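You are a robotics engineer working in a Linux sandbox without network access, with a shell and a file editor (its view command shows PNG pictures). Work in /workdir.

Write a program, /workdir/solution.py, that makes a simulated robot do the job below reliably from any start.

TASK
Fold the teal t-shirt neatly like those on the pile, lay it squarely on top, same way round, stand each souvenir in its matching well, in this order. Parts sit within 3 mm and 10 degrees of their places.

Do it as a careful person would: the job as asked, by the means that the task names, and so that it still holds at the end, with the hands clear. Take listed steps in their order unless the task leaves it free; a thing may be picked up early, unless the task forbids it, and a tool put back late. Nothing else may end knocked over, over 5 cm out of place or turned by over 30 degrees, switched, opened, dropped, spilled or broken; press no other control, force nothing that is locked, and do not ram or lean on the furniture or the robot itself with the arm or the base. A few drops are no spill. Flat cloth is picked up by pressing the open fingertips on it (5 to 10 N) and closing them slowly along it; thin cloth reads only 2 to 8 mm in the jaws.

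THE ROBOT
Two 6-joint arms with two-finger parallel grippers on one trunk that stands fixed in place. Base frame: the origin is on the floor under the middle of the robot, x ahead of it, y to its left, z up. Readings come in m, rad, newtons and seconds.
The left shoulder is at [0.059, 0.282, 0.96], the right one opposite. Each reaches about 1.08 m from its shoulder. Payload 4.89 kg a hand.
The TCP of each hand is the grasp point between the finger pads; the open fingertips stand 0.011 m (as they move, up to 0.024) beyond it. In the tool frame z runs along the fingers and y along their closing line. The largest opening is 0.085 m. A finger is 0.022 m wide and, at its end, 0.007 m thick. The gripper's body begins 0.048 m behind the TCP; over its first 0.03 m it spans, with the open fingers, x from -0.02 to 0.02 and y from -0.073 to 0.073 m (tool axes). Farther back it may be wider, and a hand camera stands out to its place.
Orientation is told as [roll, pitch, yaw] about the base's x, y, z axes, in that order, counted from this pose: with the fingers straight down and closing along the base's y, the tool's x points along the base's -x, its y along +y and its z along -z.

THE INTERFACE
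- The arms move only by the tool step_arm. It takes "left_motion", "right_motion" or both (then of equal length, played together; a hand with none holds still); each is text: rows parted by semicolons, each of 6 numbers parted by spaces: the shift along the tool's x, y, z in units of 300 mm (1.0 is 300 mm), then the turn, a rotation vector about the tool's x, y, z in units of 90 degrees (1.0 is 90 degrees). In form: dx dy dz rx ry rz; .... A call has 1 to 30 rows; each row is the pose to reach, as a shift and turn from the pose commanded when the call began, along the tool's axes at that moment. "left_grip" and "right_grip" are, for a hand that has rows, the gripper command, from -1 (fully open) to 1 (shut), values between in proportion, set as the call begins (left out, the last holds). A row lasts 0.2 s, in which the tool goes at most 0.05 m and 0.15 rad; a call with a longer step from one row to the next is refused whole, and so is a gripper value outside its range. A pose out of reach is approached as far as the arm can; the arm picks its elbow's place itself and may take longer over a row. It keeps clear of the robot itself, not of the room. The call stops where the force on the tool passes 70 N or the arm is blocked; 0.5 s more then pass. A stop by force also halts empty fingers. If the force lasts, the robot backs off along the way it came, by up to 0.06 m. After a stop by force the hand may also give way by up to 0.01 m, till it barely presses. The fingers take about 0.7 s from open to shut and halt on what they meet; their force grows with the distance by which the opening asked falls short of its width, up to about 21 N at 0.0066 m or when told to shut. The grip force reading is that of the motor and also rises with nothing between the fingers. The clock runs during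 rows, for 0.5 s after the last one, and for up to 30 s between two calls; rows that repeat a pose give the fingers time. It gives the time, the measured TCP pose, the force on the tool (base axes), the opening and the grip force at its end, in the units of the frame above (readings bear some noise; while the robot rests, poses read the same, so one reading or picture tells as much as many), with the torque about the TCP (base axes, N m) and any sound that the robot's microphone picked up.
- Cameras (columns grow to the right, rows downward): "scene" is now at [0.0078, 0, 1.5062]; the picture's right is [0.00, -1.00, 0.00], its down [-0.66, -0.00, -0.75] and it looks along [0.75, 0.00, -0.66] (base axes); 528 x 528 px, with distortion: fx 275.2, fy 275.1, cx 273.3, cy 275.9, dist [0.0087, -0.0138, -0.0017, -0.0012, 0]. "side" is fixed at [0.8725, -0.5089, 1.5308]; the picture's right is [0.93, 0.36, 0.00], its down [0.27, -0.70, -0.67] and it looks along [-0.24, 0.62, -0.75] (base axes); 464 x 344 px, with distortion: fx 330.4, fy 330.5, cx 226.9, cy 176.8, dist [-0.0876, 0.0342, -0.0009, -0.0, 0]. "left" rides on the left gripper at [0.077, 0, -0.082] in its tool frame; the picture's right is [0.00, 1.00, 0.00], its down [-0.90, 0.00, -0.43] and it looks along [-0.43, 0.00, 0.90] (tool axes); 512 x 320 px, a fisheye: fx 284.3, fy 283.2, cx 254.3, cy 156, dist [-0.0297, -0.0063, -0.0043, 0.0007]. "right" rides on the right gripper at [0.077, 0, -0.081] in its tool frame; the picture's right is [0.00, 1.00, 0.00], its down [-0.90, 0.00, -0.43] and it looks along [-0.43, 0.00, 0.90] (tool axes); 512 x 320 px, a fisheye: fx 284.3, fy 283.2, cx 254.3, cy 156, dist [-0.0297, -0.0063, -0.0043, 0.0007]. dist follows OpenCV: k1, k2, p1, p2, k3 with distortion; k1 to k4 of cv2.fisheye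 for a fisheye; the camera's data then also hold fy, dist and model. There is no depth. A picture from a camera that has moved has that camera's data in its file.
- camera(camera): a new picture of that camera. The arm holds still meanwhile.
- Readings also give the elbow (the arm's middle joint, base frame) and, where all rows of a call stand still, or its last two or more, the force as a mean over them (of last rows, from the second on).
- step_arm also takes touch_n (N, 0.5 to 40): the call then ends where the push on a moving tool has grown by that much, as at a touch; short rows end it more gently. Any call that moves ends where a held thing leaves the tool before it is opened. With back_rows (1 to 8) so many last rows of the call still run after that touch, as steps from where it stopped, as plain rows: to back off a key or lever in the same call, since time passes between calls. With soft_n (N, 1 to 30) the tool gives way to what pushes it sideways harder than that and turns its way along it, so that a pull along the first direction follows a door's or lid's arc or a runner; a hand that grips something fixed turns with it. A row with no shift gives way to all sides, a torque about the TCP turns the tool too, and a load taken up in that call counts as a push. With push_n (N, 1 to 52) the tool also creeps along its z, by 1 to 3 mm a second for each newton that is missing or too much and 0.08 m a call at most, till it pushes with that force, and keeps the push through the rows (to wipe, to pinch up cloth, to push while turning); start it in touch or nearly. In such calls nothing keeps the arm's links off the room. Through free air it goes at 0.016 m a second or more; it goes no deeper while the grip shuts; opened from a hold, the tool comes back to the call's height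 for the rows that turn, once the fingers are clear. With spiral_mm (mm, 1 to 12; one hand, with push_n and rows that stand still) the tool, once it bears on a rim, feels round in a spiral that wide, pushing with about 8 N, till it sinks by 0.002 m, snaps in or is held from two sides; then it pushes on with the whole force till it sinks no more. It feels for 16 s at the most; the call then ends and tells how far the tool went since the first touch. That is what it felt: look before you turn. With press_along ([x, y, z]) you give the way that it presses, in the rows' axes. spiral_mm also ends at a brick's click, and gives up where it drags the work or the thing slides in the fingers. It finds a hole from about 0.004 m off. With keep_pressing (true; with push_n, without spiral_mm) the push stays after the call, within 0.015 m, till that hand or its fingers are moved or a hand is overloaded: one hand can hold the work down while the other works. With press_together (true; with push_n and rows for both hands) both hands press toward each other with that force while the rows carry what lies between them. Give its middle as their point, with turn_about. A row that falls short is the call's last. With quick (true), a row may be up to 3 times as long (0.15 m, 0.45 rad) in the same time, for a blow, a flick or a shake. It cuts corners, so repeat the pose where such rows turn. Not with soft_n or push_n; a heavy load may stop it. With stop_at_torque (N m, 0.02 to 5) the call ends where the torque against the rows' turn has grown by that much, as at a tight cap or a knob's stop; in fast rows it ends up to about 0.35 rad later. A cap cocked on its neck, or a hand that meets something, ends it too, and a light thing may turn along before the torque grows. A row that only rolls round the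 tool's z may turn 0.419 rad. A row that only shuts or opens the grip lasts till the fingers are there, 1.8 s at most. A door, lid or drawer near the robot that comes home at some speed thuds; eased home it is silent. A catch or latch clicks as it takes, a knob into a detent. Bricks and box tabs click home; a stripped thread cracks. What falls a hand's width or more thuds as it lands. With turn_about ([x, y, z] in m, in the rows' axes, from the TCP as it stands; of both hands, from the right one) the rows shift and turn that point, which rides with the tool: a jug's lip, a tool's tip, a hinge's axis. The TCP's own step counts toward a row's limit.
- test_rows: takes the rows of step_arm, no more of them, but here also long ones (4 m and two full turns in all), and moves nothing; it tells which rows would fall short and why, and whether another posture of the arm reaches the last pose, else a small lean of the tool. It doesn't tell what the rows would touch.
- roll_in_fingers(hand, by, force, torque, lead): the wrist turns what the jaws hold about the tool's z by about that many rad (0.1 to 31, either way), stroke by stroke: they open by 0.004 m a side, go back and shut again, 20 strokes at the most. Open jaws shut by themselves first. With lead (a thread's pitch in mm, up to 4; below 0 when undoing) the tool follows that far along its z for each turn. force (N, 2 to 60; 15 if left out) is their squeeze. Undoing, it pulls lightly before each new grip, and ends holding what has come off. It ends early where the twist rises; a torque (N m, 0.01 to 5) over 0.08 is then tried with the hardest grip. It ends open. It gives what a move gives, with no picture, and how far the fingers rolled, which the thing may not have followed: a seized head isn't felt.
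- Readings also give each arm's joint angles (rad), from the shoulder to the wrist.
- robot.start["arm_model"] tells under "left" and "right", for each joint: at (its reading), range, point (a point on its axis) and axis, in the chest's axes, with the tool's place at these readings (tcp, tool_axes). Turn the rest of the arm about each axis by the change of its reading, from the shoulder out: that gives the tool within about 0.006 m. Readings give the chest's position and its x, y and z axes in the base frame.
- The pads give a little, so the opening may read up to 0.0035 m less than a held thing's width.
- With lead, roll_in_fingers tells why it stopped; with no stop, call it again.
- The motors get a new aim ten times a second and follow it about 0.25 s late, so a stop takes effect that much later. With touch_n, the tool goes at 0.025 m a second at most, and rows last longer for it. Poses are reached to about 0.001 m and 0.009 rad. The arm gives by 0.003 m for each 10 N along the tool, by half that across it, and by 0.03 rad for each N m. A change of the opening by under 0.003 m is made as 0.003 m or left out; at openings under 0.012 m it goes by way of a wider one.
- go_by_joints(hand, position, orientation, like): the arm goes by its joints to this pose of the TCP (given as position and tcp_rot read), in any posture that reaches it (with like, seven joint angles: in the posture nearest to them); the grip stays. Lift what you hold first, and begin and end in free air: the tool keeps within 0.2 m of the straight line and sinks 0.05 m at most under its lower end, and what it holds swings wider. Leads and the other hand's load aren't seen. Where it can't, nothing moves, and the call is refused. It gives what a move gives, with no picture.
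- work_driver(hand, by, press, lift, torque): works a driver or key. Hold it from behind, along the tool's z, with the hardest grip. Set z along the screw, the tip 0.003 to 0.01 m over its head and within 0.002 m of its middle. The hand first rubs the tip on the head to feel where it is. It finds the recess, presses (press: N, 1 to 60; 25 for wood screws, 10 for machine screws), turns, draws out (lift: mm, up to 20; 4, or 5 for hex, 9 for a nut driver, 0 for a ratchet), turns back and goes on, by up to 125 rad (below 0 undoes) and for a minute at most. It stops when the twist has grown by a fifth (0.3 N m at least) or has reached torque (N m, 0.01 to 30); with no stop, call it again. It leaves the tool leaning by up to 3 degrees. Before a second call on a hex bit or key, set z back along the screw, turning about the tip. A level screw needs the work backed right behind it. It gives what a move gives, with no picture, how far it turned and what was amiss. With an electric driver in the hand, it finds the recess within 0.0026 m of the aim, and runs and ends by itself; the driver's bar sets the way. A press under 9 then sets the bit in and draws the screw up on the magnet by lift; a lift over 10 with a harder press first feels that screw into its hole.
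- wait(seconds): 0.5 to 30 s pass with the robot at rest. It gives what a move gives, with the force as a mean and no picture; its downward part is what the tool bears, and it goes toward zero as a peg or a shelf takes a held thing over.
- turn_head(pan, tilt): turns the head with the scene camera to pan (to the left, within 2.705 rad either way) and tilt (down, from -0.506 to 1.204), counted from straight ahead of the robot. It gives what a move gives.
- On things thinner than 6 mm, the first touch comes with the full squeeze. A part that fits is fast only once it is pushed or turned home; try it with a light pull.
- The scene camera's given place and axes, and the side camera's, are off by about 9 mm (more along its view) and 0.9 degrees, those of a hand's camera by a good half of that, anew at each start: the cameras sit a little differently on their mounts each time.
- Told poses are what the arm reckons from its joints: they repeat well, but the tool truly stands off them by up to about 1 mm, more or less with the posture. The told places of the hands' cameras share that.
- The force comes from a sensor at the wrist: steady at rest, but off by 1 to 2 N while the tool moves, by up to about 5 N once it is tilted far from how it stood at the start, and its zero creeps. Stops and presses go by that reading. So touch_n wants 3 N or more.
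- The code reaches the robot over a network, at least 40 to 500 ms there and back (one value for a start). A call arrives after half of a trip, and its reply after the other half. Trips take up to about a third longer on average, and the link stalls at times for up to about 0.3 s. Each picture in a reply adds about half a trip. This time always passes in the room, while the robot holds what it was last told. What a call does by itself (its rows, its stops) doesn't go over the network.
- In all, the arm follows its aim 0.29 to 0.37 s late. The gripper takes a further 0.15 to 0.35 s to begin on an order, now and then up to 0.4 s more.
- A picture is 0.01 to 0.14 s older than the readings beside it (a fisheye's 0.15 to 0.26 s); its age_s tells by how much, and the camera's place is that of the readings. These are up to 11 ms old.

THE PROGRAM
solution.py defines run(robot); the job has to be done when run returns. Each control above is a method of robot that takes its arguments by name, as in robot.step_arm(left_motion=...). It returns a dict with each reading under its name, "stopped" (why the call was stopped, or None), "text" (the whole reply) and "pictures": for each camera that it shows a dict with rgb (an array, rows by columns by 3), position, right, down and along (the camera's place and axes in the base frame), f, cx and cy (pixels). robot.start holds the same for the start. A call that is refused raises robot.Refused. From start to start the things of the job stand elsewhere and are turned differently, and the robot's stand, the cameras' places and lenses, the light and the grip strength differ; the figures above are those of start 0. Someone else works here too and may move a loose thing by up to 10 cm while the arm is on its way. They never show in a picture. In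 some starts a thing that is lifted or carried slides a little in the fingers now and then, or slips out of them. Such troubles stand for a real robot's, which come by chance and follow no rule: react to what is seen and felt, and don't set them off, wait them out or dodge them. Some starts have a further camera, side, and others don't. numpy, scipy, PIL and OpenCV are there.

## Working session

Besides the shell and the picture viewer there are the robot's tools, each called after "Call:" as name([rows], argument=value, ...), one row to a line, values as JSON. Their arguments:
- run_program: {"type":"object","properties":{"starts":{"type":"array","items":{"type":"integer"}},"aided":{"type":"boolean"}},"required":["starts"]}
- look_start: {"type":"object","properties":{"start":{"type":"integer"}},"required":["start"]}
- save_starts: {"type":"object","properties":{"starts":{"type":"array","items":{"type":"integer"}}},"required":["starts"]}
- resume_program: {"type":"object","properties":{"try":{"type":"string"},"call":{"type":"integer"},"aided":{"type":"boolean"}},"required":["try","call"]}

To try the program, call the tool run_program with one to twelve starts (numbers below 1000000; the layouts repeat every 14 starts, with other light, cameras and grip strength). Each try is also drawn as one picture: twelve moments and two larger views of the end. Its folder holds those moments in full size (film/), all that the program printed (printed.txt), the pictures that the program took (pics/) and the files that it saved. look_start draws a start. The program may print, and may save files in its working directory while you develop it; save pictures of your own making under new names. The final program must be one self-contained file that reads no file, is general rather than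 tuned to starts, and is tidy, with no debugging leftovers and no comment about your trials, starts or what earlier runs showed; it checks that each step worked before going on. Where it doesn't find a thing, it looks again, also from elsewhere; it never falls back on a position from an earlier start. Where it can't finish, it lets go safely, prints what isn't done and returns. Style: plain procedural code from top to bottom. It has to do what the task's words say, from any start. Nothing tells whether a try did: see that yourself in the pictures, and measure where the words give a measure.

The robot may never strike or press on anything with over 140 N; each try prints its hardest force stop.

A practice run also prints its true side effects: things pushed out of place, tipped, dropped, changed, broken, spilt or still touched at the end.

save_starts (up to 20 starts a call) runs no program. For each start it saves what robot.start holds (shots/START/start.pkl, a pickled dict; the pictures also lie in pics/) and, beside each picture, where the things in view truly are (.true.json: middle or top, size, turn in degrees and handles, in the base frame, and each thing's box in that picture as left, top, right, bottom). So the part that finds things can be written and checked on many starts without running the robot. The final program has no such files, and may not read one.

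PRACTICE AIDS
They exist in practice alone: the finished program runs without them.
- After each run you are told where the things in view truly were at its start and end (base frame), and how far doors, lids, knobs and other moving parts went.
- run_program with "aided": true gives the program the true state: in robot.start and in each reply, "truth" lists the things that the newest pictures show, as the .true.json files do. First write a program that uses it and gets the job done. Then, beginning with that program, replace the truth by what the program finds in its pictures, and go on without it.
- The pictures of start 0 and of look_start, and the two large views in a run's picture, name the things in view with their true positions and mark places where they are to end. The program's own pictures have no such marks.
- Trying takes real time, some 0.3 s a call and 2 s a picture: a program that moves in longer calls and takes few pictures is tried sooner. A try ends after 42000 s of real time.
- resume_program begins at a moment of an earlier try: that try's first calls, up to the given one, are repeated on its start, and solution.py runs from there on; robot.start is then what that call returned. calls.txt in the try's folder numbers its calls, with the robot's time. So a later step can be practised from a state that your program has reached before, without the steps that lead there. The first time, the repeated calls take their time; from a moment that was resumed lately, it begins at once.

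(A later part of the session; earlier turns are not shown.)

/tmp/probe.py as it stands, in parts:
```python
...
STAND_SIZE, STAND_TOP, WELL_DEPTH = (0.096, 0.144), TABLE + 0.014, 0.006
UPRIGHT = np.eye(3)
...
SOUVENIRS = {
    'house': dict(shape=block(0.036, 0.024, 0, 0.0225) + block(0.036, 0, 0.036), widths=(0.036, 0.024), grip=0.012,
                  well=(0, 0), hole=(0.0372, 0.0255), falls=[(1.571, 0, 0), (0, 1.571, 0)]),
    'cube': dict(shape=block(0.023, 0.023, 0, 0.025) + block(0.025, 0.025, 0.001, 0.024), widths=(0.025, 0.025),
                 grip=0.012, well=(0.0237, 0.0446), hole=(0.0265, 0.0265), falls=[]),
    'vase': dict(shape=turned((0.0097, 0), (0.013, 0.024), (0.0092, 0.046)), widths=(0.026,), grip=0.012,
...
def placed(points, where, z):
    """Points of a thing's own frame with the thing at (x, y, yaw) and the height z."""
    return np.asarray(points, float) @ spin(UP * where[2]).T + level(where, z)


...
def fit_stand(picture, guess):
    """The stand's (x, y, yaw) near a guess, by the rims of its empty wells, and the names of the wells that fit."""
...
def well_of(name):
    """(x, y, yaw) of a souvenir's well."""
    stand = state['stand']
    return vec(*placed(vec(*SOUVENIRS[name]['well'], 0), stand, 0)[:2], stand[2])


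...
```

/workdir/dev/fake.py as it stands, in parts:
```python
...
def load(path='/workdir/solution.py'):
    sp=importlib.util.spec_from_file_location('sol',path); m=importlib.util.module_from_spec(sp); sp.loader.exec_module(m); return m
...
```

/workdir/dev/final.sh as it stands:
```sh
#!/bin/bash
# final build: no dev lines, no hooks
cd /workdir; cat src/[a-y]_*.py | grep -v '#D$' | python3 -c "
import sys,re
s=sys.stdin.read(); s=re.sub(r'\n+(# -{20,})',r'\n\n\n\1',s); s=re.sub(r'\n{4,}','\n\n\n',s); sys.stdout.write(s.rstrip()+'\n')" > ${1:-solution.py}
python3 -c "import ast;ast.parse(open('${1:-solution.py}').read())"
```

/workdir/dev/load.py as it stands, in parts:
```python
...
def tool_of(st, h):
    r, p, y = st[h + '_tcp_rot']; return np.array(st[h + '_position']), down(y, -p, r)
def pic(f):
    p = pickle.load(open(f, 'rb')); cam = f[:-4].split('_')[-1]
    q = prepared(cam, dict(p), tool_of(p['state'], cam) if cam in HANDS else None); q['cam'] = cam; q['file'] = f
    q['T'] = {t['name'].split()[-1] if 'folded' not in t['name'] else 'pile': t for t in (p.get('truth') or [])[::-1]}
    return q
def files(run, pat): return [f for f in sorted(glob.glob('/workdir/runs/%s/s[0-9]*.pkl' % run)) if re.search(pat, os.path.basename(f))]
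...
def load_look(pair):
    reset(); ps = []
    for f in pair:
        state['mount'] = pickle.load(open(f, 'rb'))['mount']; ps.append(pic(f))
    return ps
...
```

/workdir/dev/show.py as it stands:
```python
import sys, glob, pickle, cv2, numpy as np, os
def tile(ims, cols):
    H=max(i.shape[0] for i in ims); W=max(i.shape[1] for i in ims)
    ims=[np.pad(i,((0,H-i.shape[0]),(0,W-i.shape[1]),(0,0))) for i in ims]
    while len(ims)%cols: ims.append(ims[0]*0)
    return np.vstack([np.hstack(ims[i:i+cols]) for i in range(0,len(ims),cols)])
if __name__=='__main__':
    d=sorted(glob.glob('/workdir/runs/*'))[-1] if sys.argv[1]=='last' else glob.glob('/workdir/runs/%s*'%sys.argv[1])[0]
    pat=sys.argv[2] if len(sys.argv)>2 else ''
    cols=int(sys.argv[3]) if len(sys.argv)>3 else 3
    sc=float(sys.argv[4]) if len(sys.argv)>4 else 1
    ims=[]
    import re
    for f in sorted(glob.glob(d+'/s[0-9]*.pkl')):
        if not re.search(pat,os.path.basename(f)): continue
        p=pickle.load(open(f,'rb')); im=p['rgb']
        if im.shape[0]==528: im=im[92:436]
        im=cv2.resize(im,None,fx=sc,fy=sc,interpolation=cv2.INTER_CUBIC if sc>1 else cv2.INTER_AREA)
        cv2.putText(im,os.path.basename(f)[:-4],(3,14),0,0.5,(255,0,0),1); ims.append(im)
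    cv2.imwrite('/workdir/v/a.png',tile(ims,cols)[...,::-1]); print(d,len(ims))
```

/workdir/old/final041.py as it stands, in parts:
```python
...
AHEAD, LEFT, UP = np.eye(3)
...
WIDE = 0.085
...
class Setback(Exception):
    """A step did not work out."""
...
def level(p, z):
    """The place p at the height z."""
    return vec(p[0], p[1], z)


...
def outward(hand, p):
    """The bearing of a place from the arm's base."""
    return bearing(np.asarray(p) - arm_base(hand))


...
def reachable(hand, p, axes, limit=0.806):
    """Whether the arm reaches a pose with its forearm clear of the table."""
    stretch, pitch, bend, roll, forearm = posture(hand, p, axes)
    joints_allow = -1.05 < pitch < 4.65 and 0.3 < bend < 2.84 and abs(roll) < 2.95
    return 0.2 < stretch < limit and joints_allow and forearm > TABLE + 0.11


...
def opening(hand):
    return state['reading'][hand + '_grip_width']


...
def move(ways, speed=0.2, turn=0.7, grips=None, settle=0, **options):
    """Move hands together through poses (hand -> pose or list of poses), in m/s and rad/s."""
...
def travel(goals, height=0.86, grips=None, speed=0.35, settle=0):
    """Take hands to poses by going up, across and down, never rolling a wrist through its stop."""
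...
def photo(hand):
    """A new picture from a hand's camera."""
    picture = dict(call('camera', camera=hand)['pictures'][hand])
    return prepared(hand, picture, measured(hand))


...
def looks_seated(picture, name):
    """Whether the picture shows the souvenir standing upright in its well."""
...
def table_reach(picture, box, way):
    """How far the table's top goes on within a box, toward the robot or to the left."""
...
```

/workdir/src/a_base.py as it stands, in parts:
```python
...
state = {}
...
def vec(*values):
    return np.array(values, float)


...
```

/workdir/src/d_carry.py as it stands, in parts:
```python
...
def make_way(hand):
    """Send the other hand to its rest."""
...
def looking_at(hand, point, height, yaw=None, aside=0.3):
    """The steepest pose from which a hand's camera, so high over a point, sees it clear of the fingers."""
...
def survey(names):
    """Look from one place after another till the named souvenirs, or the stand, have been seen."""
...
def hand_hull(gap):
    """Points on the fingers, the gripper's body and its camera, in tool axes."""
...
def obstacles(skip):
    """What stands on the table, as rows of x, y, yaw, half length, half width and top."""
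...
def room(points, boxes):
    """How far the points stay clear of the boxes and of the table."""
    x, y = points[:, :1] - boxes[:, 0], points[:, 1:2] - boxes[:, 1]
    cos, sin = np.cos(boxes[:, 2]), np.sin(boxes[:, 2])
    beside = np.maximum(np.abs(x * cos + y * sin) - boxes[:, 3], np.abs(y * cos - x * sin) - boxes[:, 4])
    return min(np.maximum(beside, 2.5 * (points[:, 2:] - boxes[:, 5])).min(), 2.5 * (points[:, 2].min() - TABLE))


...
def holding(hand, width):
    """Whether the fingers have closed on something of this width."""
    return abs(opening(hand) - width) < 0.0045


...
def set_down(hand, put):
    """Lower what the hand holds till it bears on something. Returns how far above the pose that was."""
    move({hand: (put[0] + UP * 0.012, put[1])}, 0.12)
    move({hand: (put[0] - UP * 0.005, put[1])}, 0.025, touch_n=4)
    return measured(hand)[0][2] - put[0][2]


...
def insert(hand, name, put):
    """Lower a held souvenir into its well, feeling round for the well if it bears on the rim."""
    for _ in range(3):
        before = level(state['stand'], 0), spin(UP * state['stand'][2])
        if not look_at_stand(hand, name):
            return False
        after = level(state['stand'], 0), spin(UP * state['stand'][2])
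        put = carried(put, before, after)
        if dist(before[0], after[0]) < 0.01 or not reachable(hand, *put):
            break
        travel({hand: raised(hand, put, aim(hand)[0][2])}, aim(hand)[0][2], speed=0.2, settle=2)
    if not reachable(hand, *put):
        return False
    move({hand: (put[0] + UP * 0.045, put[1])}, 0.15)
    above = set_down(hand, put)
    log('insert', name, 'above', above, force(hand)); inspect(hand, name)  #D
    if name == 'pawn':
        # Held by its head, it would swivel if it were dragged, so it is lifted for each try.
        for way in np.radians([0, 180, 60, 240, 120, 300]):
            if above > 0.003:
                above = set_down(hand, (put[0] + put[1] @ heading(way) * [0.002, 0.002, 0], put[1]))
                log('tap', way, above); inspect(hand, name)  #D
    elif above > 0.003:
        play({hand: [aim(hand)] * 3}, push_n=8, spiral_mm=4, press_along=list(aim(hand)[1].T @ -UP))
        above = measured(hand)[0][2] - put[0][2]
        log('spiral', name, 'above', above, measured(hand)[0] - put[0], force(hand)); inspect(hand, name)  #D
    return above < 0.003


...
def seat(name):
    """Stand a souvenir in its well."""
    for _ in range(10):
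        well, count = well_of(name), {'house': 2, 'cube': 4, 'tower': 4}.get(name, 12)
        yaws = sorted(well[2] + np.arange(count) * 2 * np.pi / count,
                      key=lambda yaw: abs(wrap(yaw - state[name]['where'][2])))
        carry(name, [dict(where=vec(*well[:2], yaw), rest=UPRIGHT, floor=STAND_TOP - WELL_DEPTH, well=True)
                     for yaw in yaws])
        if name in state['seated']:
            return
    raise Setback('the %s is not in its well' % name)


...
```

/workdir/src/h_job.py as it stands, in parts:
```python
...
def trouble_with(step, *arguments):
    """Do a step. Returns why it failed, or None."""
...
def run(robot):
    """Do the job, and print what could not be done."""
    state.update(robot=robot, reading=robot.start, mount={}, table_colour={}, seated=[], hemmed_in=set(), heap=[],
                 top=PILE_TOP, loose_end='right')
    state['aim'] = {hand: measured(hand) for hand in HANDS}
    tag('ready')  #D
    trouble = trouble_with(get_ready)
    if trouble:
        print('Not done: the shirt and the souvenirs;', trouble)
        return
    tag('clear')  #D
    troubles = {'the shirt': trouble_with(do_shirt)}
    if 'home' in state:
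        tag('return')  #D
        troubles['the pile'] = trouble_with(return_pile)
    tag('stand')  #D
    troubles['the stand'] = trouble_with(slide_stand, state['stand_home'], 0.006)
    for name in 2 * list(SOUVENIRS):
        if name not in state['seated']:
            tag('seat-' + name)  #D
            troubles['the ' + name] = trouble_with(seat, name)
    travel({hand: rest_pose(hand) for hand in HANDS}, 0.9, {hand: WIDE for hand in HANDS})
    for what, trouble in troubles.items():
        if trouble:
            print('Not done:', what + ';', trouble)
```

View /tmp/s249.png

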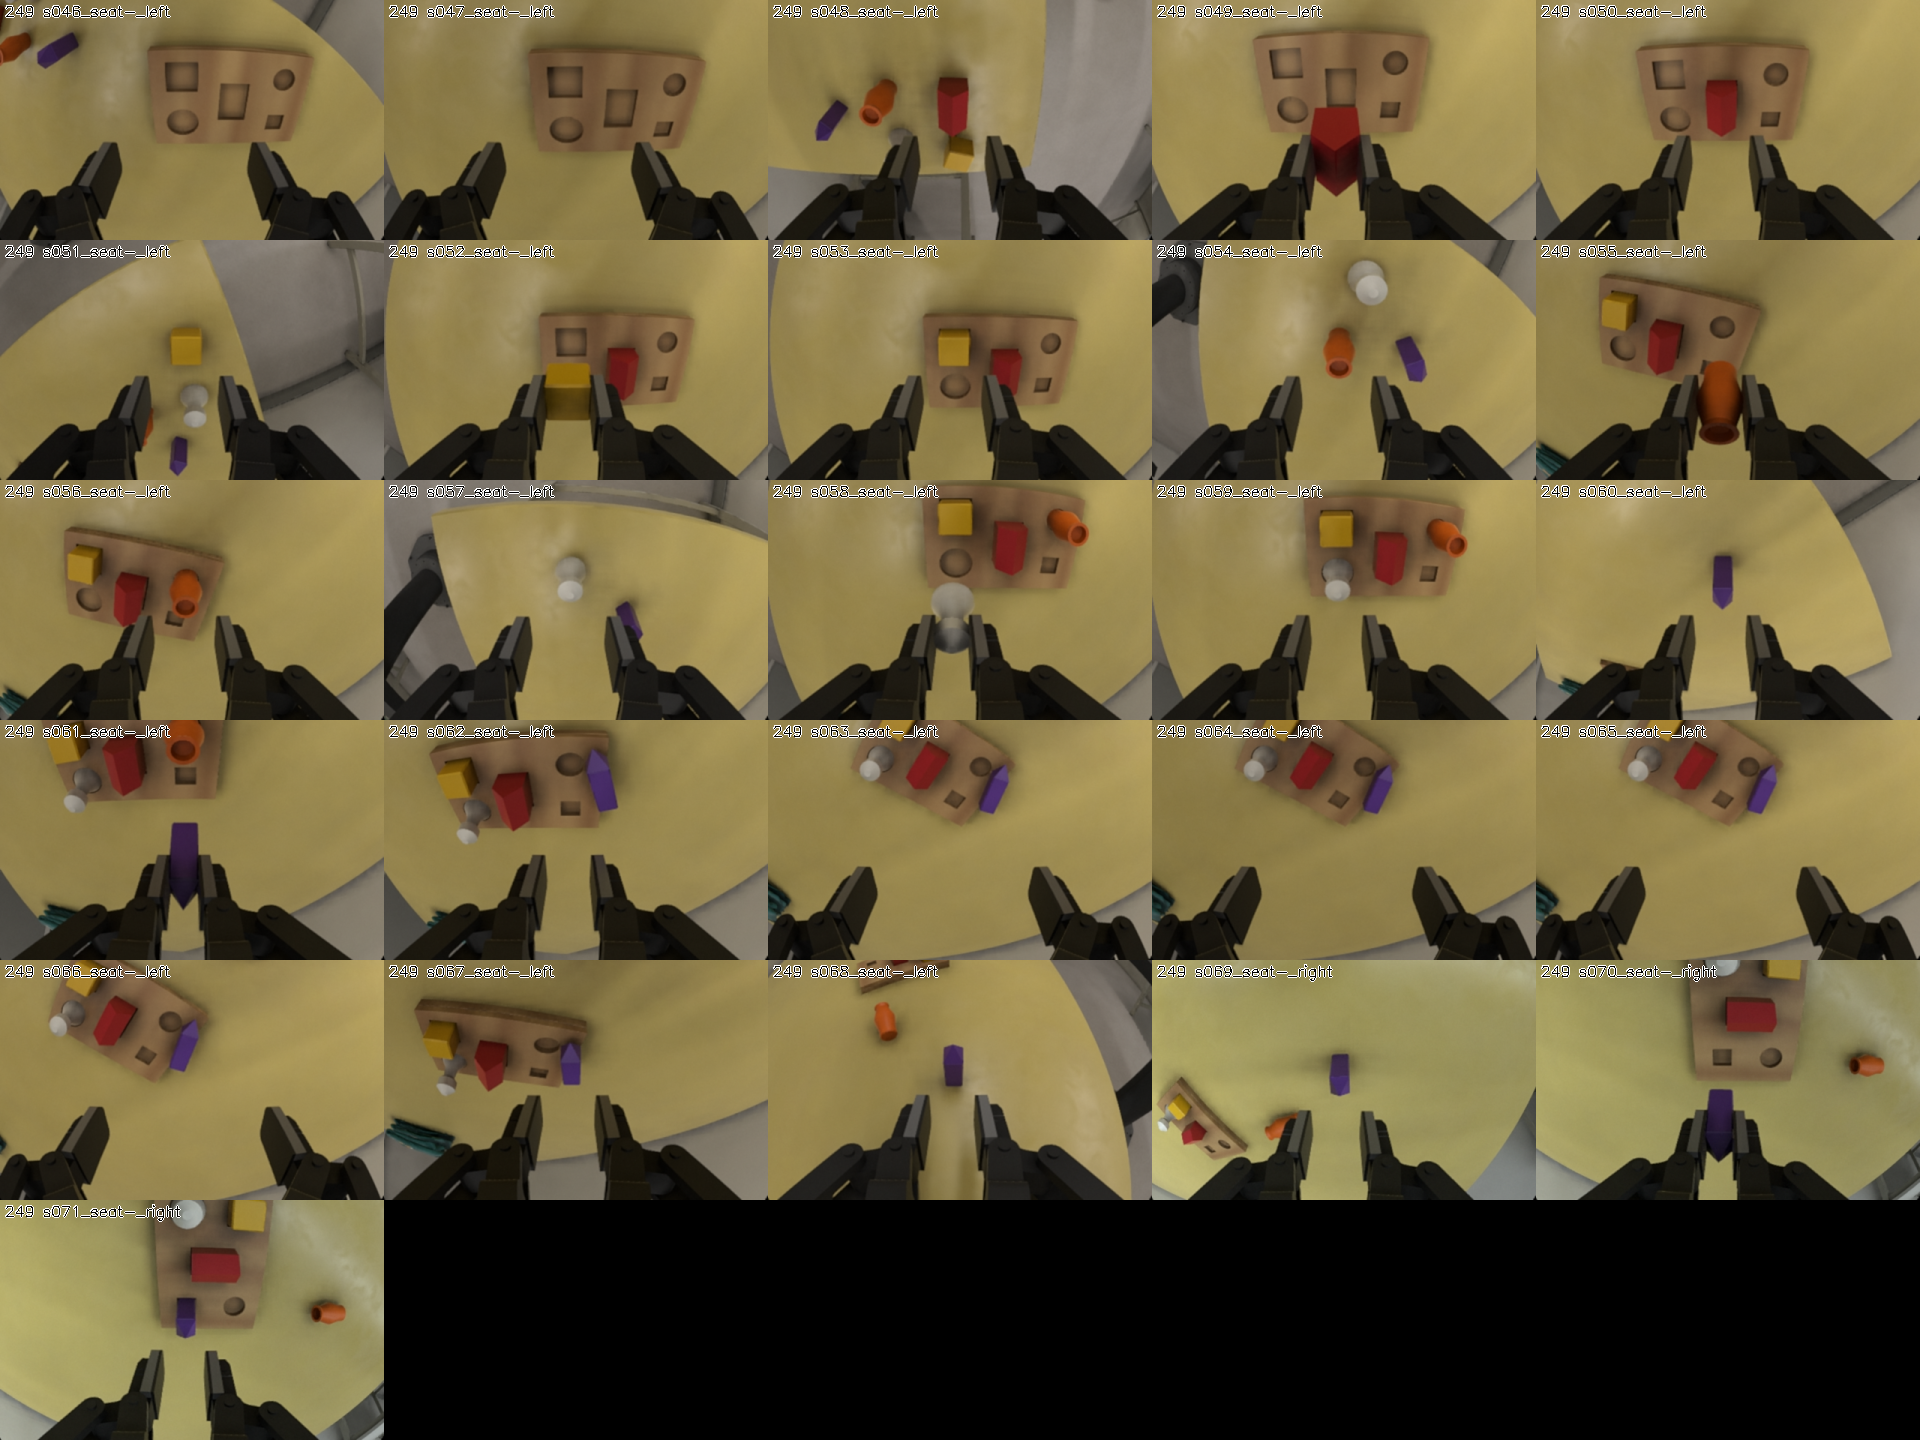

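```bash
cd /workdir; sed -n '414,507p;708,768p' solution.py; cat dev/load.py
```

```text
# ---------------------------------------------------------------- the stand and the souvenirs

def block(x, y, *heights):
    """The corners of a rectangle, at each of these heights."""
    return [(a * x / 2, b * y / 2, z) for z in heights for a in (-1, 1) for b in (-1, 1)]


def turned(*rings):
    """Points on rings given as (radius, height)."""
    return [(r * np.cos(a), r * np.sin(a), z) for r, z in rings for a in np.arange(16) * np.pi / 8]


STAND_SIZE, STAND_TOP, WELL_DEPTH = (0.096, 0.144), TABLE + 0.014, 0.006
UPRIGHT = np.eye(3)

# shape: corners of the hull, from the middle of the foot. widths: across x and y, or one for a round part.
# grip: height of the fingertips. well, hole: middle and size in the stand. falls: how it lies when toppled.
SOUVENIRS = {
    'house': dict(shape=block(0.036, 0.024, 0, 0.0225) + block(0.036, 0, 0.036), widths=(0.036, 0.024), grip=0.012,
                  well=(0, 0), hole=(0.0372, 0.0255), falls=[(1.571, 0, 0), (0, 1.571, 0)]),
    'cube': dict(shape=block(0.023, 0.023, 0, 0.025) + block(0.025, 0.025, 0.001, 0.024), widths=(0.025, 0.025),
                 grip=0.012, well=(0.0237, 0.0446), hole=(0.0265, 0.0265), falls=[]),
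    'vase': dict(shape=turned((0.0097, 0), (0.013, 0.024), (0.0092, 0.046)), widths=(0.026,), grip=0.012,
                 well=(0.0237, -0.0446), hole=(0.0213,), falls=[(1.42, 0, 0), (3.1416, 0, 0)]),
    'pawn': dict(shape=turned((0.0135, 0), (0.0135, 0.005), (0.0105, 0.037), (0.006, 0.0405), (0, 0.044)),
                 widths=(0.020,), grip=0.024, well=(-0.0217, 0.0446), hole=(0.0295,), falls=[(1.68, 0, 0)]),
    'tower': dict(shape=block(0.016, 0.016, 0, 0.040) + block(0, 0, 0.054), widths=(0.016, 0.016), grip=0.022,
                  well=(-0.0217, -0.0446), hole=(0.0175, 0.0175), falls=[(1.571, 0, 0)]),
}


def placed(points, where, z):
    """Points of a thing's own frame with the thing at (x, y, yaw) and the height z."""
    return np.asarray(points, float) @ spin(UP * where[2]).T + level(where, z)


def well_rims(names):
    """Points round the rims of these souvenirs' wells, and points a little onward, in the stand's frame."""
    points, onward = [], []
    for part in (SOUVENIRS[name] for name in names):
        for k in range(16):
            angle = k * np.pi / 8 if len(part['hole']) == 1 else k // 4 * np.pi / 2
            out, along = heading(angle), heading(angle - np.pi / 2)
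            if len(part['hole']) == 1:
                point = out * part['hole'][0] / 2
            else:
                point = (out + along * (k % 4 - 1.5) * 0.45) * vec(*part['hole'], 0) / 2
            points.append(point + vec(*part['well'], 0))
            onward.append(points[-1] + along * 0.001)
    return np.array(points), np.array(onward)


def top_view(picture, image, box, step, z):
    """An image as it lies on the level plane z, and the places of the cells. box is (x0, x1, y0, y1)."""
    xs, ys = np.arange(box[0], box[1], step), np.arange(box[2], box[3], step)
    places = np.stack(np.broadcast_arrays(xs[:, None], ys[None], z), -1)
    return sample(image, project(picture, places)), places


def fit_stand(picture, guess):
    """The stand's (x, y, yaw) near a guess, by the rims of its empty wells, and the names of the wells that fit."""
    def rims(names):
        points = well_rims(names)
        return lambda where: [project(picture, placed(p, where, STAND_TOP)) for p in points]

    names = [name for name in SOUVENIRS if name not in state['seated']]
    outline, points = rims(names), well_rims(names)[0]
    side = 1.5 * normals_of(*outline(guess))
    turns = (-0.08, -0.04, 0, 0.04, 0.08) if len(names) > 2 else (0,)
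    trials = guess + np.array(list(product(np.arange(-7, 8) * 0.0016, np.arange(-7, 8) * 0.0016, turns)))
    pixels = project(picture, np.array([placed(points, where, STAND_TOP) for where in trials]))
    contrast = np.clip(sample(picture['light'], pixels + side) - sample(picture['light'], pixels - side), -0.15, 0.15)
    where = trials[contrast.sum(axis=1).argmax()]
    for least in (0.6, 0.75):
        if names:
            likely, spread = vec(*where[:2], where[2] if names[1:] else guess[2]), vec(0.005, 0.005, 0.01)
            where, on_edge = edge_fit(picture['light'], rims(names), where, likely, spread, (3, 2, 1.5), 0.04)
            names = [name for name, share in zip(names, on_edge.reshape(-1, 16).mean(axis=1)) if share >= least]
    return where, names


def find_stand(picture):
    """The stand's (x, y, yaw), or None."""
    wood = (picture['red'] > 0.06) & (picture['red'] < 0.27) & (np.abs(picture['blue'] - 0.05) < 0.2)
    view, places = top_view(picture, wood & (picture['light'] > -0.8), (0.55, 1.25, -0.4, 0.7), 0.002, STAND_TOP)
    fits = []
    for patch in blobs(morph(morph(view > 0.5, cv2.MORPH_OPEN, 3), cv2.MORPH_CLOSE, 9), 1200)[:3]:
        middle, size, angle = cv2.minAreaRect(places[patch][:, :2].astype(np.float32))
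        if 0.12 < max(size) < 0.19:
            yaw = np.radians(angle) + (np.pi / 2 if size[0] > size[1] else 0)
            fits += [fit_stand(picture, vec(*middle, yaw + flip)) for flip in (0, np.pi)]
    where, wells = max(fits, key=lambda fit: len(fit[1]), default=(None, []))
    return where if len(wells) >= max(4 - len(state['seated']), 1) else None


def hand_hull(gap):
    """Points on the fingers, the gripper's body and its camera, in tool axes."""
    sections = ((tip_depth(gap), 0.0075, 0.011), (0.005, 0.009, 0.011), (-0.012, 0.014, 0.011), (-0.025, 0.03, 0.015),
                (-0.045, 0.04, 0.02))
    fingers = [(x * half, s * (gap / 2 + y * out), z) for z, out, half in sections
               for s in (-1, 1) for x in (-1, 0, 1) for y in (0, 0.5, 1)]
    body = [(x, y, -0.06) for x in (-0.035, 0, 0.035) for y in (-0.04, 0, 0.04)]
    camera = [(x, y, z) for x, z in ((0.059, -0.07), (0.095, -0.088), (0.082, -0.117), (0.077, -0.079))
              for y in (-0.02, 0, 0.02)]
    return np.array(fingers + body + camera)


def obstacles(skip):
    """What stands on the table, as rows of x, y, yaw, half length, half width and top."""
    rows = [(*state['stand'], STAND_SIZE[0] / 2, STAND_SIZE[1] / 2, STAND_TOP)] if skip != 'stand' else []
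    for name in SOUVENIRS:
        if name != skip:
            shape = resting(name, state[name]['rest'])[0]
            low, high = shape.min(axis=0), shape.max(axis=0)
            middle = placed((low + high) / 2, state[name]['where'], 0)
            rows.append((*middle[:2], state[name]['where'][2], *(high - low)[:2] / 2, state[name]['floor'] + high[2]))
    return np.array(rows + [(x, y, 0, 0.008, 0.008, TABLE + 0.022) for x, y in state['heap']])


def room(points, boxes):
    """How far the points stay clear of the boxes and of the table."""
    x, y = points[:, :1] - boxes[:, 0], points[:, 1:2] - boxes[:, 1]
    cos, sin = np.cos(boxes[:, 2]), np.sin(boxes[:, 2])
    beside = np.maximum(np.abs(x * cos + y * sin) - boxes[:, 3], np.abs(y * cos - x * sin) - boxes[:, 4])
    return min(np.maximum(beside, 2.5 * (points[:, 2:] - boxes[:, 5])).min(), 2.5 * (points[:, 2].min() - TABLE))


def middle_of(name, spot):
    """The middle of a souvenir at a spot."""
    origin, axes = frame_of(name, spot)
    return origin + axes @ np.mean(SOUVENIRS[name]['shape'], axis=0)


def carried(pose, before, after):
    """Where a pose gets to when it rides with a frame from `before` to `after`."""
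    turn = after[1] @ before[1].T
    return after[0] + turn @ (pose[0] - before[0]), turn @ pose[1]


def grasps(name):
    """Tool poses and widths that take a souvenir between level fingers, the most upright first."""
    part, (origin, axes) = SOUVENIRS[name], frame_of(name, state[name])
    widths = part['widths']
    middle = origin + axes[:, 2] * (part['grip'] + 0.008)
    lowest = state[name]['floor'] + (part['grip'] if state[name]['rest'] is UPRIGHT else 0.003)
    tilts = 0, 0.15, -0.15, 0.3, -0.3, 0.45, -0.45, 0.6, -0.6, 0.72, -0.72, 0.8, -0.85, -1.0
    # At the end of the reach the fingertips go only as far as the middle.
    for tilt, bite in [(tilt, 0.008) for tilt in tilts] + [(0.85, 0), (-0.85, 0)]:
        for k in range(0, 24, 6 if len(widths) == 2 else 1):
            closing, width = axes @ heading(k * np.pi / 12), widths[k // 6 % len(widths)]
            if abs(closing[2]) < 0.05:
                tool = down(bearing(closing) - np.pi / 2, tilt)
                tip = middle + tool[:, 2] * bite
                tip[2] = max(tip[2], lowest + 0.011 * abs(np.sin(tilt)))
"""exec the src sections into one namespace for offline tests"""
import glob, pickle, os, sys, json, re, time
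sys.path.insert(0, '/workdir/dev')
from show import tile
for f in sorted(glob.glob('/workdir/src/[a-y]_*.py')): exec(compile(open(f).read(), f, 'exec'))
exec(open('/workdir/dev/pinhole.py').read())
def log(*a): pass
def reset(): state.update(mount={}, table_colour={}, seated=[], due=[], heap=[])
def tool_of(st, h):
    r, p, y = st[h + '_tcp_rot']; return np.array(st[h + '_position']), down(y, -p, r)
def pic(f):
    p = pickle.load(open(f, 'rb')); cam = f[:-4].split('_')[-1]
    q = prepared(cam, dict(p), tool_of(p['state'], cam) if cam in HANDS else None); q['cam'] = cam; q['file'] = f
    q['T'] = {t['name'].split()[-1] if 'folded' not in t['name'] else 'pile': t for t in (p.get('truth') or [])[::-1]}
    return q
def files(run, pat): return [f for f in sorted(glob.glob('/workdir/runs/%s/s[0-9]*.pkl' % run)) if re.search(pat, os.path.basename(f))]
def save(ims, cols): cv2.imwrite('/workdir/v/a.png', tile(ims, cols)[..., ::-1])
np.set_printoptions(precision=4, suppress=True, linewidth=170)
reset()
def fused(ps, box, step=0.002, z=TABLE + 0.003):
    """colour top view from the best picture per place; x up, y left"""
    best = out = None
    for p in ps:
        ch = [top_view(p, p['rgb'][..., c], box, step, z) for c in range(3)]; places = ch[0][1]
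        im = np.stack([c[0] for c in ch], -1)
        w = top_view(p, ~own_fingers(p) * 1.0, box, step, z)[0] ** 4 / np.linalg.norm(places - p['position'], axis=-1)
        if best is None: best, out = w, im
        else: out = np.where((w > best)[..., None], im, out); best = np.maximum(best, w)
    return np.ascontiguousarray(np.clip(out[::-1, ::-1] * 1.15, 0, 255).astype(np.uint8))
def px(p, box, step=0.002): return int((box[3] - p[1]) / step), int((box[1] - p[0]) / step)
def looks(run, pat):
    """pairs of pictures taken by look_at_cloth"""
    fs = files(run, pat + '_(left|right)'); out = []
    for a, b in zip(fs, fs[1:]):
        if a.endswith('left.pkl') and b.endswith('right.pkl') and int(os.path.basename(b)[1:4]) == int(os.path.basename(a)[1:4]) + 1:
            if pickle.load(open(a, 'rb'))['state']['left_position'][2] > 1.0: out.append((a, b))
    return out
def load_look(pair):
    reset(); ps = []
    for f in pair:
        state['mount'] = pickle.load(open(f, 'rb'))['mount']; ps.append(pic(f))
    return ps
def drawn(ps, box, step=0.002, label=''):
    im = fused(ps, box, step); T = ps[-1]['T'].get('t-shirt') or ps[0]['T'].get('t-shirt')
    if T and 'own_corners' in T:
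        for i, c in enumerate(T['own_corners'] + [T['neck']]): cv2.putText(im, '0123n'[i], tuple(np.array(px(c, box, step)) + (-4, 4)), 0, 0.4, (255, 0, 255), 1)
    cv2.putText(im, label or ps[0]['file'].split('start')[-1][:-9], (3, 12), 0, 0.42, (255, 0, 0), 1)
    return im
```

```bash
cd /workdir; python3 dev/judge.py '041_*'; ls -t v | head -2
```

```text
041_start249    neat? 0.177 0.231 0.2 0.892  x -0.126 0.110 y -0.110 0.099   square? [0.004 0.003] -0.048 -0.006 818 True [ 0.71 -0.3   0.28]
041_start256    neat? 0.18 0.225 0.211 0.848  x -0.120 0.122 y -0.111 0.106   square? [0.    0.003] -0.049 -0.007 767 True [ 0.81 -0.25  0.19]
041_start257    neat? 0.186 0.231 0.201 0.908  x -0.129 0.118 y -0.106 0.100   square? [ 0.007 -0.001] -0.046 -0.003 819 True [ 0.73 -0.27  0.4 ]
041_start258    neat? 0.186 0.216 0.202 0.919  x -0.120 0.119 y -0.105 0.103   square? [-0.002 -0.003] -0.054 0.002 799 True [ 0.83 -0.25  0.5 ]
041_start259    neat? 0.174 0.224 0.191 0.914  x -0.125 0.123 y -0.105 0.106   square? [ 0.003 -0.001] -0.046 0.006 830 True [ 0.69 -0.23  0.05]
041_start260    neat? 0.186 0.236 0.208 0.846  x -0.134 0.115 y -0.108 0.105   square? [0.012 0.   ] -0.052 -0.001 802 True [ 0.69 -0.21  0.06]
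041_start261    neat? 0.181 0.225 0.191 0.912  x -0.124 0.120 y -0.105 0.099   square? [ 0.002 -0.003] -0.054 -0.001 807 True [ 0.71 -0.26  0.59]
041_start262    neat? 0.172 0.23 0.191 0.908  x -0.130 0.116 y -0.099 0.105   square? [ 0.008 -0.002] -0.047 0.015 803 True [ 0.8  -0.29  0.2 ]
041_start263    neat? 0.189 0.231 0.207 0.897  x -0.125 0.111 y -0.113 0.104   square? [0.003 0.005] -0.046 -0.001 789 True [ 0.71 -0.25  0.29]
041_start264    neat? 0.178 0.22 0.205 0.887  x -0.117 0.123 y -0.108 0.106   square? [0.001 0.   ] -0.048 0.0 788 True [ 0.71 -0.27  0.2 ]
041_start265    neat? 0.182 0.219 0.194 0.918  x -0.118 0.124 y -0.108 0.103   square? [0.002 0.   ] -0.057 0.002 777 True [ 0.81 -0.27  0.62]
041_start266    neat? 0.187 0.223 0.21 0.907  x -0.121 0.121 y -0.109 0.104   square? [-0.001  0.002] -0.047 -0.004 794 True [ 0.79 -0.3   0.57]
a.png
laid039.png
```

```bash
cd /workdir; cp v/a.png v/laid041.png; python3 dev/judge_end.py '041_*'; cp v/a.png v/end041.png; cat > dev/t80.py <<'E'
exec(open('/workdir/dev/load.py').read())
for run,k in (('041_start249','s061'),('039_start249','s077')):
    fs=files(run,k); i=int(k[1:])
    a=load_look(fs)[0]; b=load_look(files(run,'s%03d'%(i+1)))[0]
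    p,axes=tool_of(b['state'],'left'); put=p+axes[:,2]*0.065
    state['seated']=['house','cube','vase','pawn']
    w,wells=fit_stand(a,vec(0.853,-0.078,np.radians(115))); state['stand']=w
    print(run,'stand',w,wells,'put',put,'z',axes[:,2],'x',axes[:,0])
    for n in SOUVENIRS: state[n]=dict(where=well_of(n),rest=UPRIGHT,floor=STAND_TOP-WELL_DEPTH)
    v=placed(SOUVENIRS['vase']['shape'],well_of('vase'),STAND_TOP-WELL_DEPTH)
    q=(v-put)@axes; print(' vase in tool axes: x',q[:,0].min(),q[:,0].max(),'y',q[:,1].min(),q[:,1].max(),'z',q[:,2].min(),q[:,2].max())
    print(' room',room(put+hand_hull(0.024)@axes.T,obstacles('tower')))
E
python3 dev/t80.py
```

```text
041_start249 home [ 0.808 -0.709  0.219] end [ 0.797 -0.713  0.142] size 0.236 x 0.210
041_start256 home [ 0.859 -0.577  0.122] end [ 0.85  -0.585  0.058] size 0.243 x 0.218
041_start257 home [ 0.859 -0.638  0.301] end [ 0.852 -0.645  0.246] size 0.247 x 0.210
041_start258 home [ 0.836 -0.522 -0.464] end [ 0.832 -0.516 -0.556] size 0.239 x 0.210
041_start259 home [ 0.751 -0.735  0.172] end [ 0.746 -0.741  0.155] size 0.250 x 0.212
041_start260 home [ 0.74  -0.532  0.221] end [ 0.736 -0.533  0.202] size 0.249 x 0.213
041_start261 home [ 0.852 -0.491  0.557] end [ 0.848 -0.497  0.515] size 0.243 x 0.207
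041_start262 home [ 0.867 -0.621  0.206] end [ 0.864 -0.616  0.189] size 0.244 x 0.195
041_start263 home [ 0.814 -0.705  0.223] end [ 0.81  -0.71   0.175] size 0.236 x 0.218
041_start264 home [ 0.774 -0.628  0.202] end [ 0.769 -0.634  0.171] size 0.243 x 0.215
041_start265 home [ 0.857 -0.602 -0.4  ] end [ 0.844 -0.599 -0.523] size 0.242 x 0.208
041_start266 home [ 0.886 -0.506 -0.585] end [ 0.885 -0.513 -0.6  ] size 0.244 x 0.218
041_start249 stand [ 0.8509 -0.0772  2.0071] ['tower'] put [ 0.8973 -0.0717  0.7921] z [ 0.1848 -0.3946 -0.9001] x [-0.3877  0.8123 -0.4357]
 vase in tool axes: x 0.0253856606360153 0.06243990270598369 y -0.012491567983536261 0.013507569547848229 z -0.022376920643772356 0.027261903825100003
 room 0.010229544721693795
039_start249 stand [ 0.848  -0.0756  2.0072] ['tower'] put [ 0.8942 -0.0698  0.7962] z [ 0.1847 -0.3917 -0.9013] x [-0.3799  0.8174 -0.4331]
 vase in tool axes: x 0.02695112889541241 0.06390897019216454 y -0.012853639505530845 0.013146299648633371 z -0.018426524498642783 0.031220902825997234
 room 0.011413148116333243
```

View /workdir/v/laid041.png

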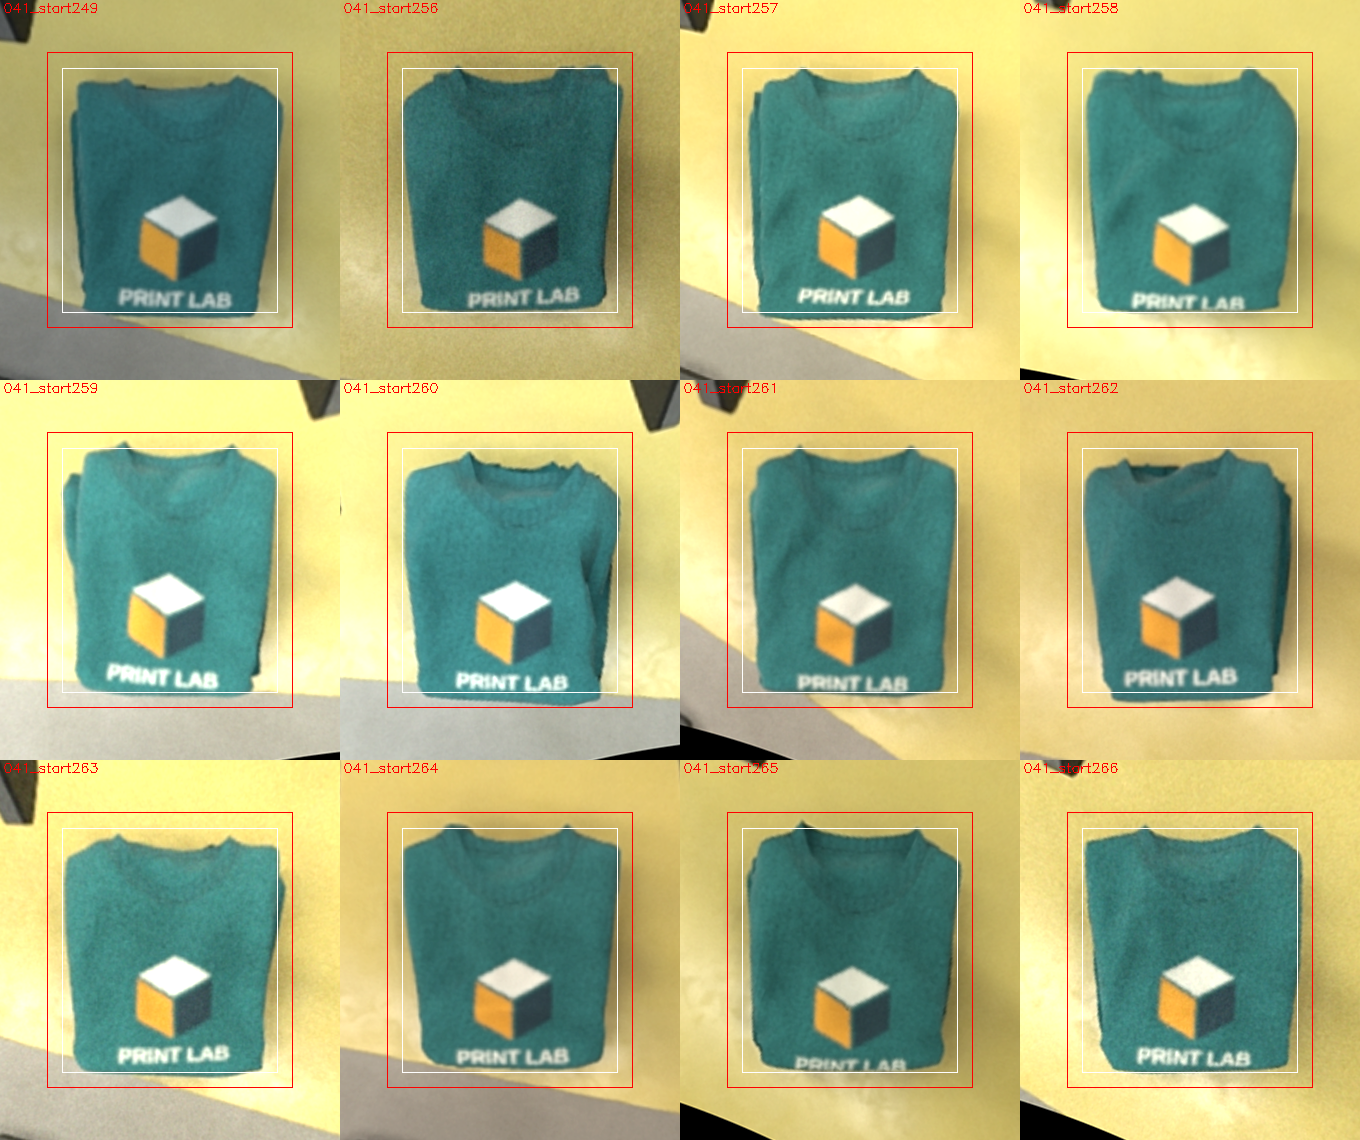

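View /workdir/v/end041.png

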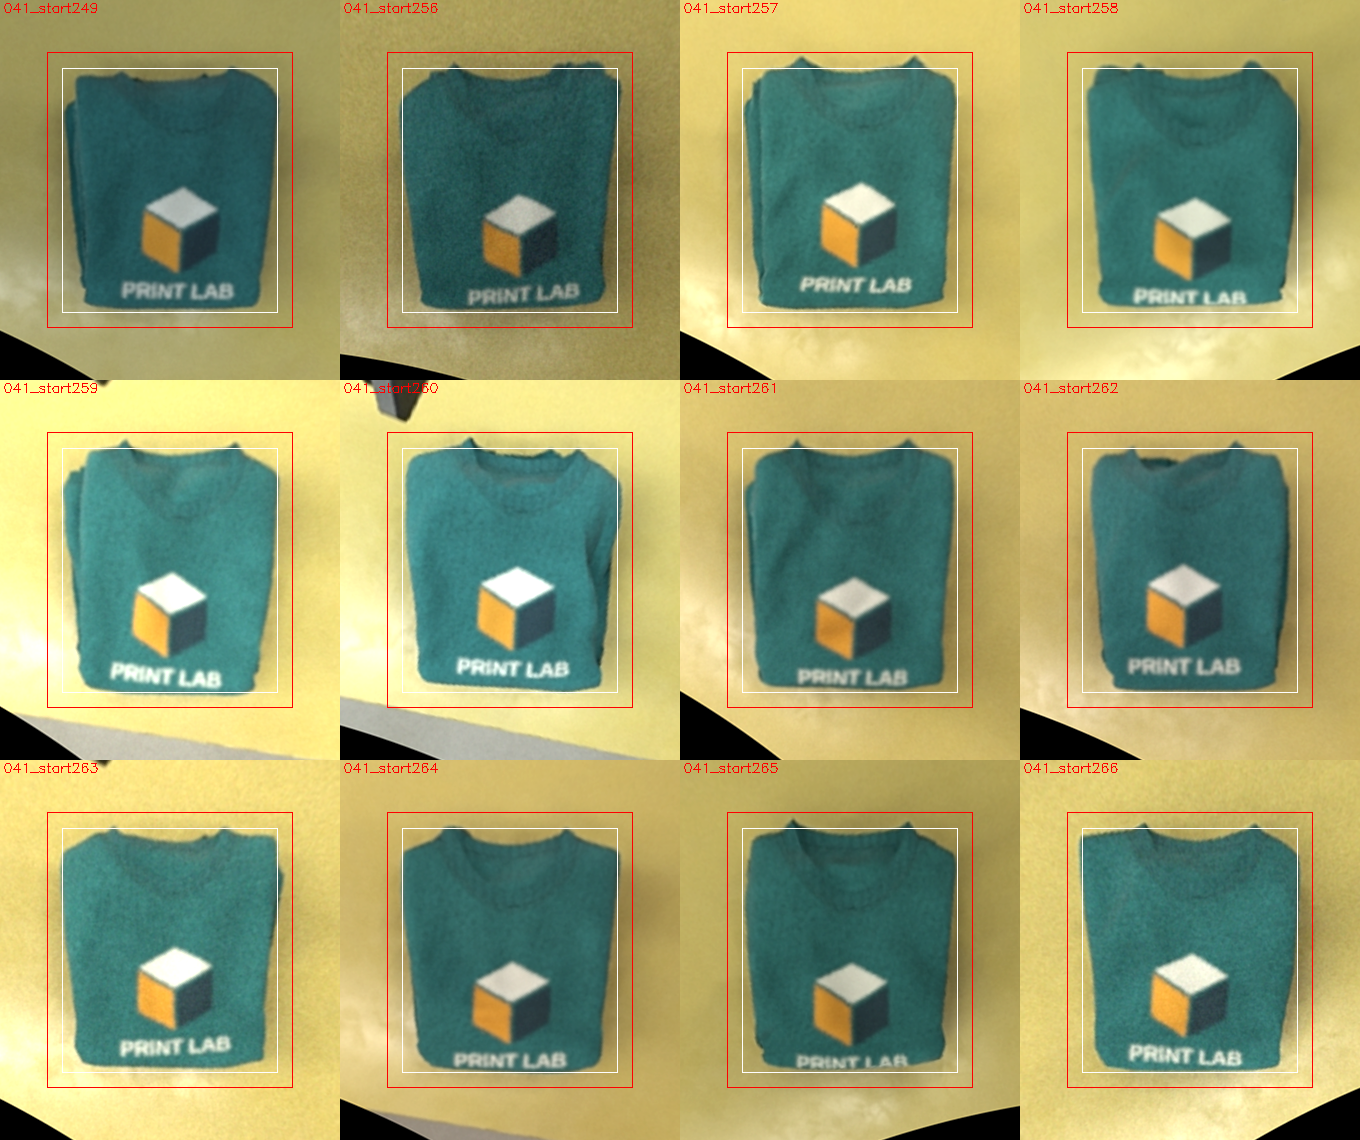

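```bash
cd /workdir; python3 - <<'E'
p='src/d_carry.py'; s=open(p).read()
old='''    move({hand: (put[0] + UP * 0.045, put[1])}, 0.15)
    above = set_down(hand, put)
    if name == 'pawn':
'''
new='''    width = opening(hand)
    move({hand: (put[0] + UP * 0.045, put[1])}, 0.15)
    above = set_down(hand, put)
    if name == 'pawn':
'''
assert s.count(old)==1; s=s.replace(old,new)
old='''    elif above > 0.003:
'''
new='''    elif above > 0.003 and holding(hand, width):
'''
assert s.count(old)==1; s=s.replace(old,new)
old='''    raise Setback('the %s is not in its well' % name)
'''
new=old+'''

def check_wells():
    """Look at the stand from up to three sides; a seated souvenir that none shows in its well is searched for anew."""
    missing, middle = state['seated'], level(state['stand'], STAND_TOP)
    hand = 'left' if middle[1] > -0.1 else 'right'
    make_way(hand)
    for turn in (0, 0.9, -0.9):
        view = looking_at(hand, middle, 0.22, outward(hand, middle) + turn, 0.38)
        travel({hand: view}, 0.86, {hand: WIDE}, settle=2)
        picture = photo(hand)
        missing = [name for name in missing if not looks_seated(picture, name)]
        if not missing:
            return
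    if len(missing) == len(SOUVENIRS):
        raise Setback('the filled stand is no longer where it was')
    state['seated'] = [name for name in state['seated'] if name not in missing]
    survey(missing)
    raise Setback('the %s came out again' % ' and the '.join(missing))
'''
assert s.count(old)==1; s=s.replace(old,new); open(p,'w').write(s)
p='src/h_job.py'; s=open(p).read()
old='''    for name in 2 * list(SOUVENIRS):
        if name not in state['seated']:
            troubles['the ' + name] = trouble_with(seat, name)
'''
new='''    for _ in range(3):
        for name in SOUVENIRS:
            if name not in state['seated']:
                troubles['the ' + name] = trouble_with(seat, name)
        troubles['the check of the wells'] = trouble_with(check_wells)
        if len(state['seated']) == len(SOUVENIRS):
            break
'''
assert s.count(old)==1; s=s.replace(old,new); open(p,'w').write(s)
E
bash dev/final.sh old/final043.py; diff old/final041.py old/final043.py; awk 'length>120' old/final043.py
cat > dev/t81.py <<'E'
exec(open('/workdir/dev/load.py').read())
run='041_start249'
a,b=load_look(files(run,'s00[34]_ready'))
print('mount',state['mount'])
print('near',-table_reach(a,(0.45,0.8,-0.2,0.2),-AHEAD))
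l=pic(files(run,'s001')[0]); print('left',table_reach(l,(0.8,1.0,0.1,0.85),LEFT))
for x,y in ((0.93,0.2),(0.96,0.25),(0.78,0.06),(0.85,-0.08),(0.95,-0.08),(0.95,-0.12)):
    m=vec(x,y,STAND_TOP); h='left' if y>-0.1 else 'right'
    for t in (0,0.9,-0.9):
        v=looking_at(h,m,0.22,outward(h,m)+t,0.38); print(x,y,h,t,v[0].round(3),'tilt %.2f'%np.arccos(-v[1][2,2]),reachable(h,*v))
E
python3 dev/t81.py
```

```text
mount {'left': array([-0.0095,  0.0031,  0.0047, -0.0025, -0.0003,  0.0016]), 'right': array([ 0.0034,  0.0041,  0.0022,  0.0049,  0.0005, -0.0073])}
near 0.5670000000000002
left 0.4450000000000003
0.93 0.2 left 0 [0.916 0.204 0.894] tilt 0.02 True
0.93 0.2 left 0.9 [0.919 0.191 0.894] tilt 0.02 True
0.93 0.2 left -0.9 [0.924 0.213 0.894] tilt 0.02 True
0.96 0.25 left 0 [0.946 0.253 0.894] tilt 0.02 True
0.96 0.25 left 0.9 [0.942 0.234 0.898] tilt 0.07 True
0.96 0.25 left -0.9 [0.949 0.271 0.898] tilt 0.07 True
0.78 0.06 left 0 [0.795 0.053 0.88 ] tilt 0.18 True
0.78 0.06 left 0.9 [0.795 0.067 0.88 ] tilt 0.18 True
0.78 0.06 left -0.9 [0.783 0.044 0.88 ] tilt 0.18 True
0.85 -0.08 left 0 [ 0.83  -0.067  0.898] tilt 0.07 True
0.85 -0.08 left 0.9 [ 0.807 -0.095  0.906] tilt 0.17 True
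0.85 -0.08 left -0.9 [ 0.845 -0.035  0.906] tilt 0.17 True
0.95 -0.08 left 0 [ 0.888 -0.045  0.916] tilt 0.27 True
0.95 -0.08 left 0.9 [ 0.816 -0.135  0.936] tilt 0.47 True
0.95 -0.08 left -0.9 [0.927 0.063 0.936] tilt 0.47 True
0.95 -0.12 right 0 [ 0.918 -0.131  0.902] tilt 0.12 True
0.95 -0.12 right 0.9 [ 0.935 -0.162  0.906] tilt 0.17 True
0.95 -0.12 right -0.9 [ 0.912 -0.095  0.906] tilt 0.17 TrueTraceback (most recent call last):
  File "<stdin>", line 11, in <module>
AssertionError
```

```bash
cd /workdir; grep -n -A32 '^def insert' src/d_carry.py; grep -n -B3 -A3 'is not in its well' src/d_carry.py; tail -22 src/h_job.py
```

```text
282:def insert(hand, name, put):
283-    """Lower a held souvenir into its well, feeling round for the well if it bears on the rim."""
284-    for _ in range(3):
285-        before = level(state['stand'], 0), spin(UP * state['stand'][2])
286-        if not look_at_stand(hand, name):
287-            return False
288-        after = level(state['stand'], 0), spin(UP * state['stand'][2])
289-        put = carried(put, before, after)
290-        if dist(before[0], after[0]) < 0.01 or not reachable(hand, *put):
291-            break
292-        travel({hand: raised(hand, put, aim(hand)[0][2])}, aim(hand)[0][2], speed=0.2, settle=2)
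293-    if not reachable(hand, *put):
294-        return False
295-    move({hand: (put[0] + UP * 0.045, put[1])}, 0.15)
296-    above = set_down(hand, put)
297-    log('insert', name, 'above', above, force(hand)); inspect(hand, name)  #D
298-    if name == 'pawn':
299-        # Held by its head, it would swivel if it were dragged, so it is lifted for each try.
300-        for way in np.radians([0, 180, 60, 240, 120, 300]):
301-            if above > 0.003:
302-                above = set_down(hand, (put[0] + put[1] @ heading(way) * [0.002, 0.002, 0], put[1]))
303-                log('tap', way, above); inspect(hand, name)  #D
304-    elif above > 0.003:
305-        play({hand: [aim(hand)] * 3}, push_n=8, spiral_mm=4, press_along=list(aim(hand)[1].T @ -UP))
306-        above = measured(hand)[0][2] - put[0][2]
307-        log('spiral', name, 'above', above, measured(hand)[0] - put[0], force(hand)); inspect(hand, name)  #D
308-    return above < 0.003
309-
310-
311-def relocate(name, hand):
312-    """Find a souvenir again: from where the hand is, from above its last place, or else from all over the table."""
313-    found = find_souvenir(photo(hand), name)
314-    if found is None:
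385-                     for yaw in yaws])
386-        if name in state['seated']:
387-            return
388:    raise Setback('the %s is not in its well' % name)
389-
390-
391-def stand_grasp(where, end, yaw, tilt):
                 top=PILE_TOP, loose_end='right')
    state['aim'] = {hand: measured(hand) for hand in HANDS}
    tag('ready')  #D
    trouble = trouble_with(get_ready)
    if trouble:
        print('Not done: the shirt and the souvenirs;', trouble)
        return
    tag('clear')  #D
    troubles = {'the shirt': trouble_with(do_shirt)}
    if 'home' in state:
        tag('return')  #D
        troubles['the pile'] = trouble_with(return_pile)
    tag('stand')  #D
    troubles['the stand'] = trouble_with(slide_stand, state['stand_home'], 0.006)
    for name in 2 * list(SOUVENIRS):
        if name not in state['seated']:
            tag('seat-' + name)  #D
            troubles['the ' + name] = trouble_with(seat, name)
    travel({hand: rest_pose(hand) for hand in HANDS}, 0.9, {hand: WIDE for hand in HANDS})
    for what, trouble in troubles.items():
        if trouble:
            print('Not done:', what + ';', trouble)
```

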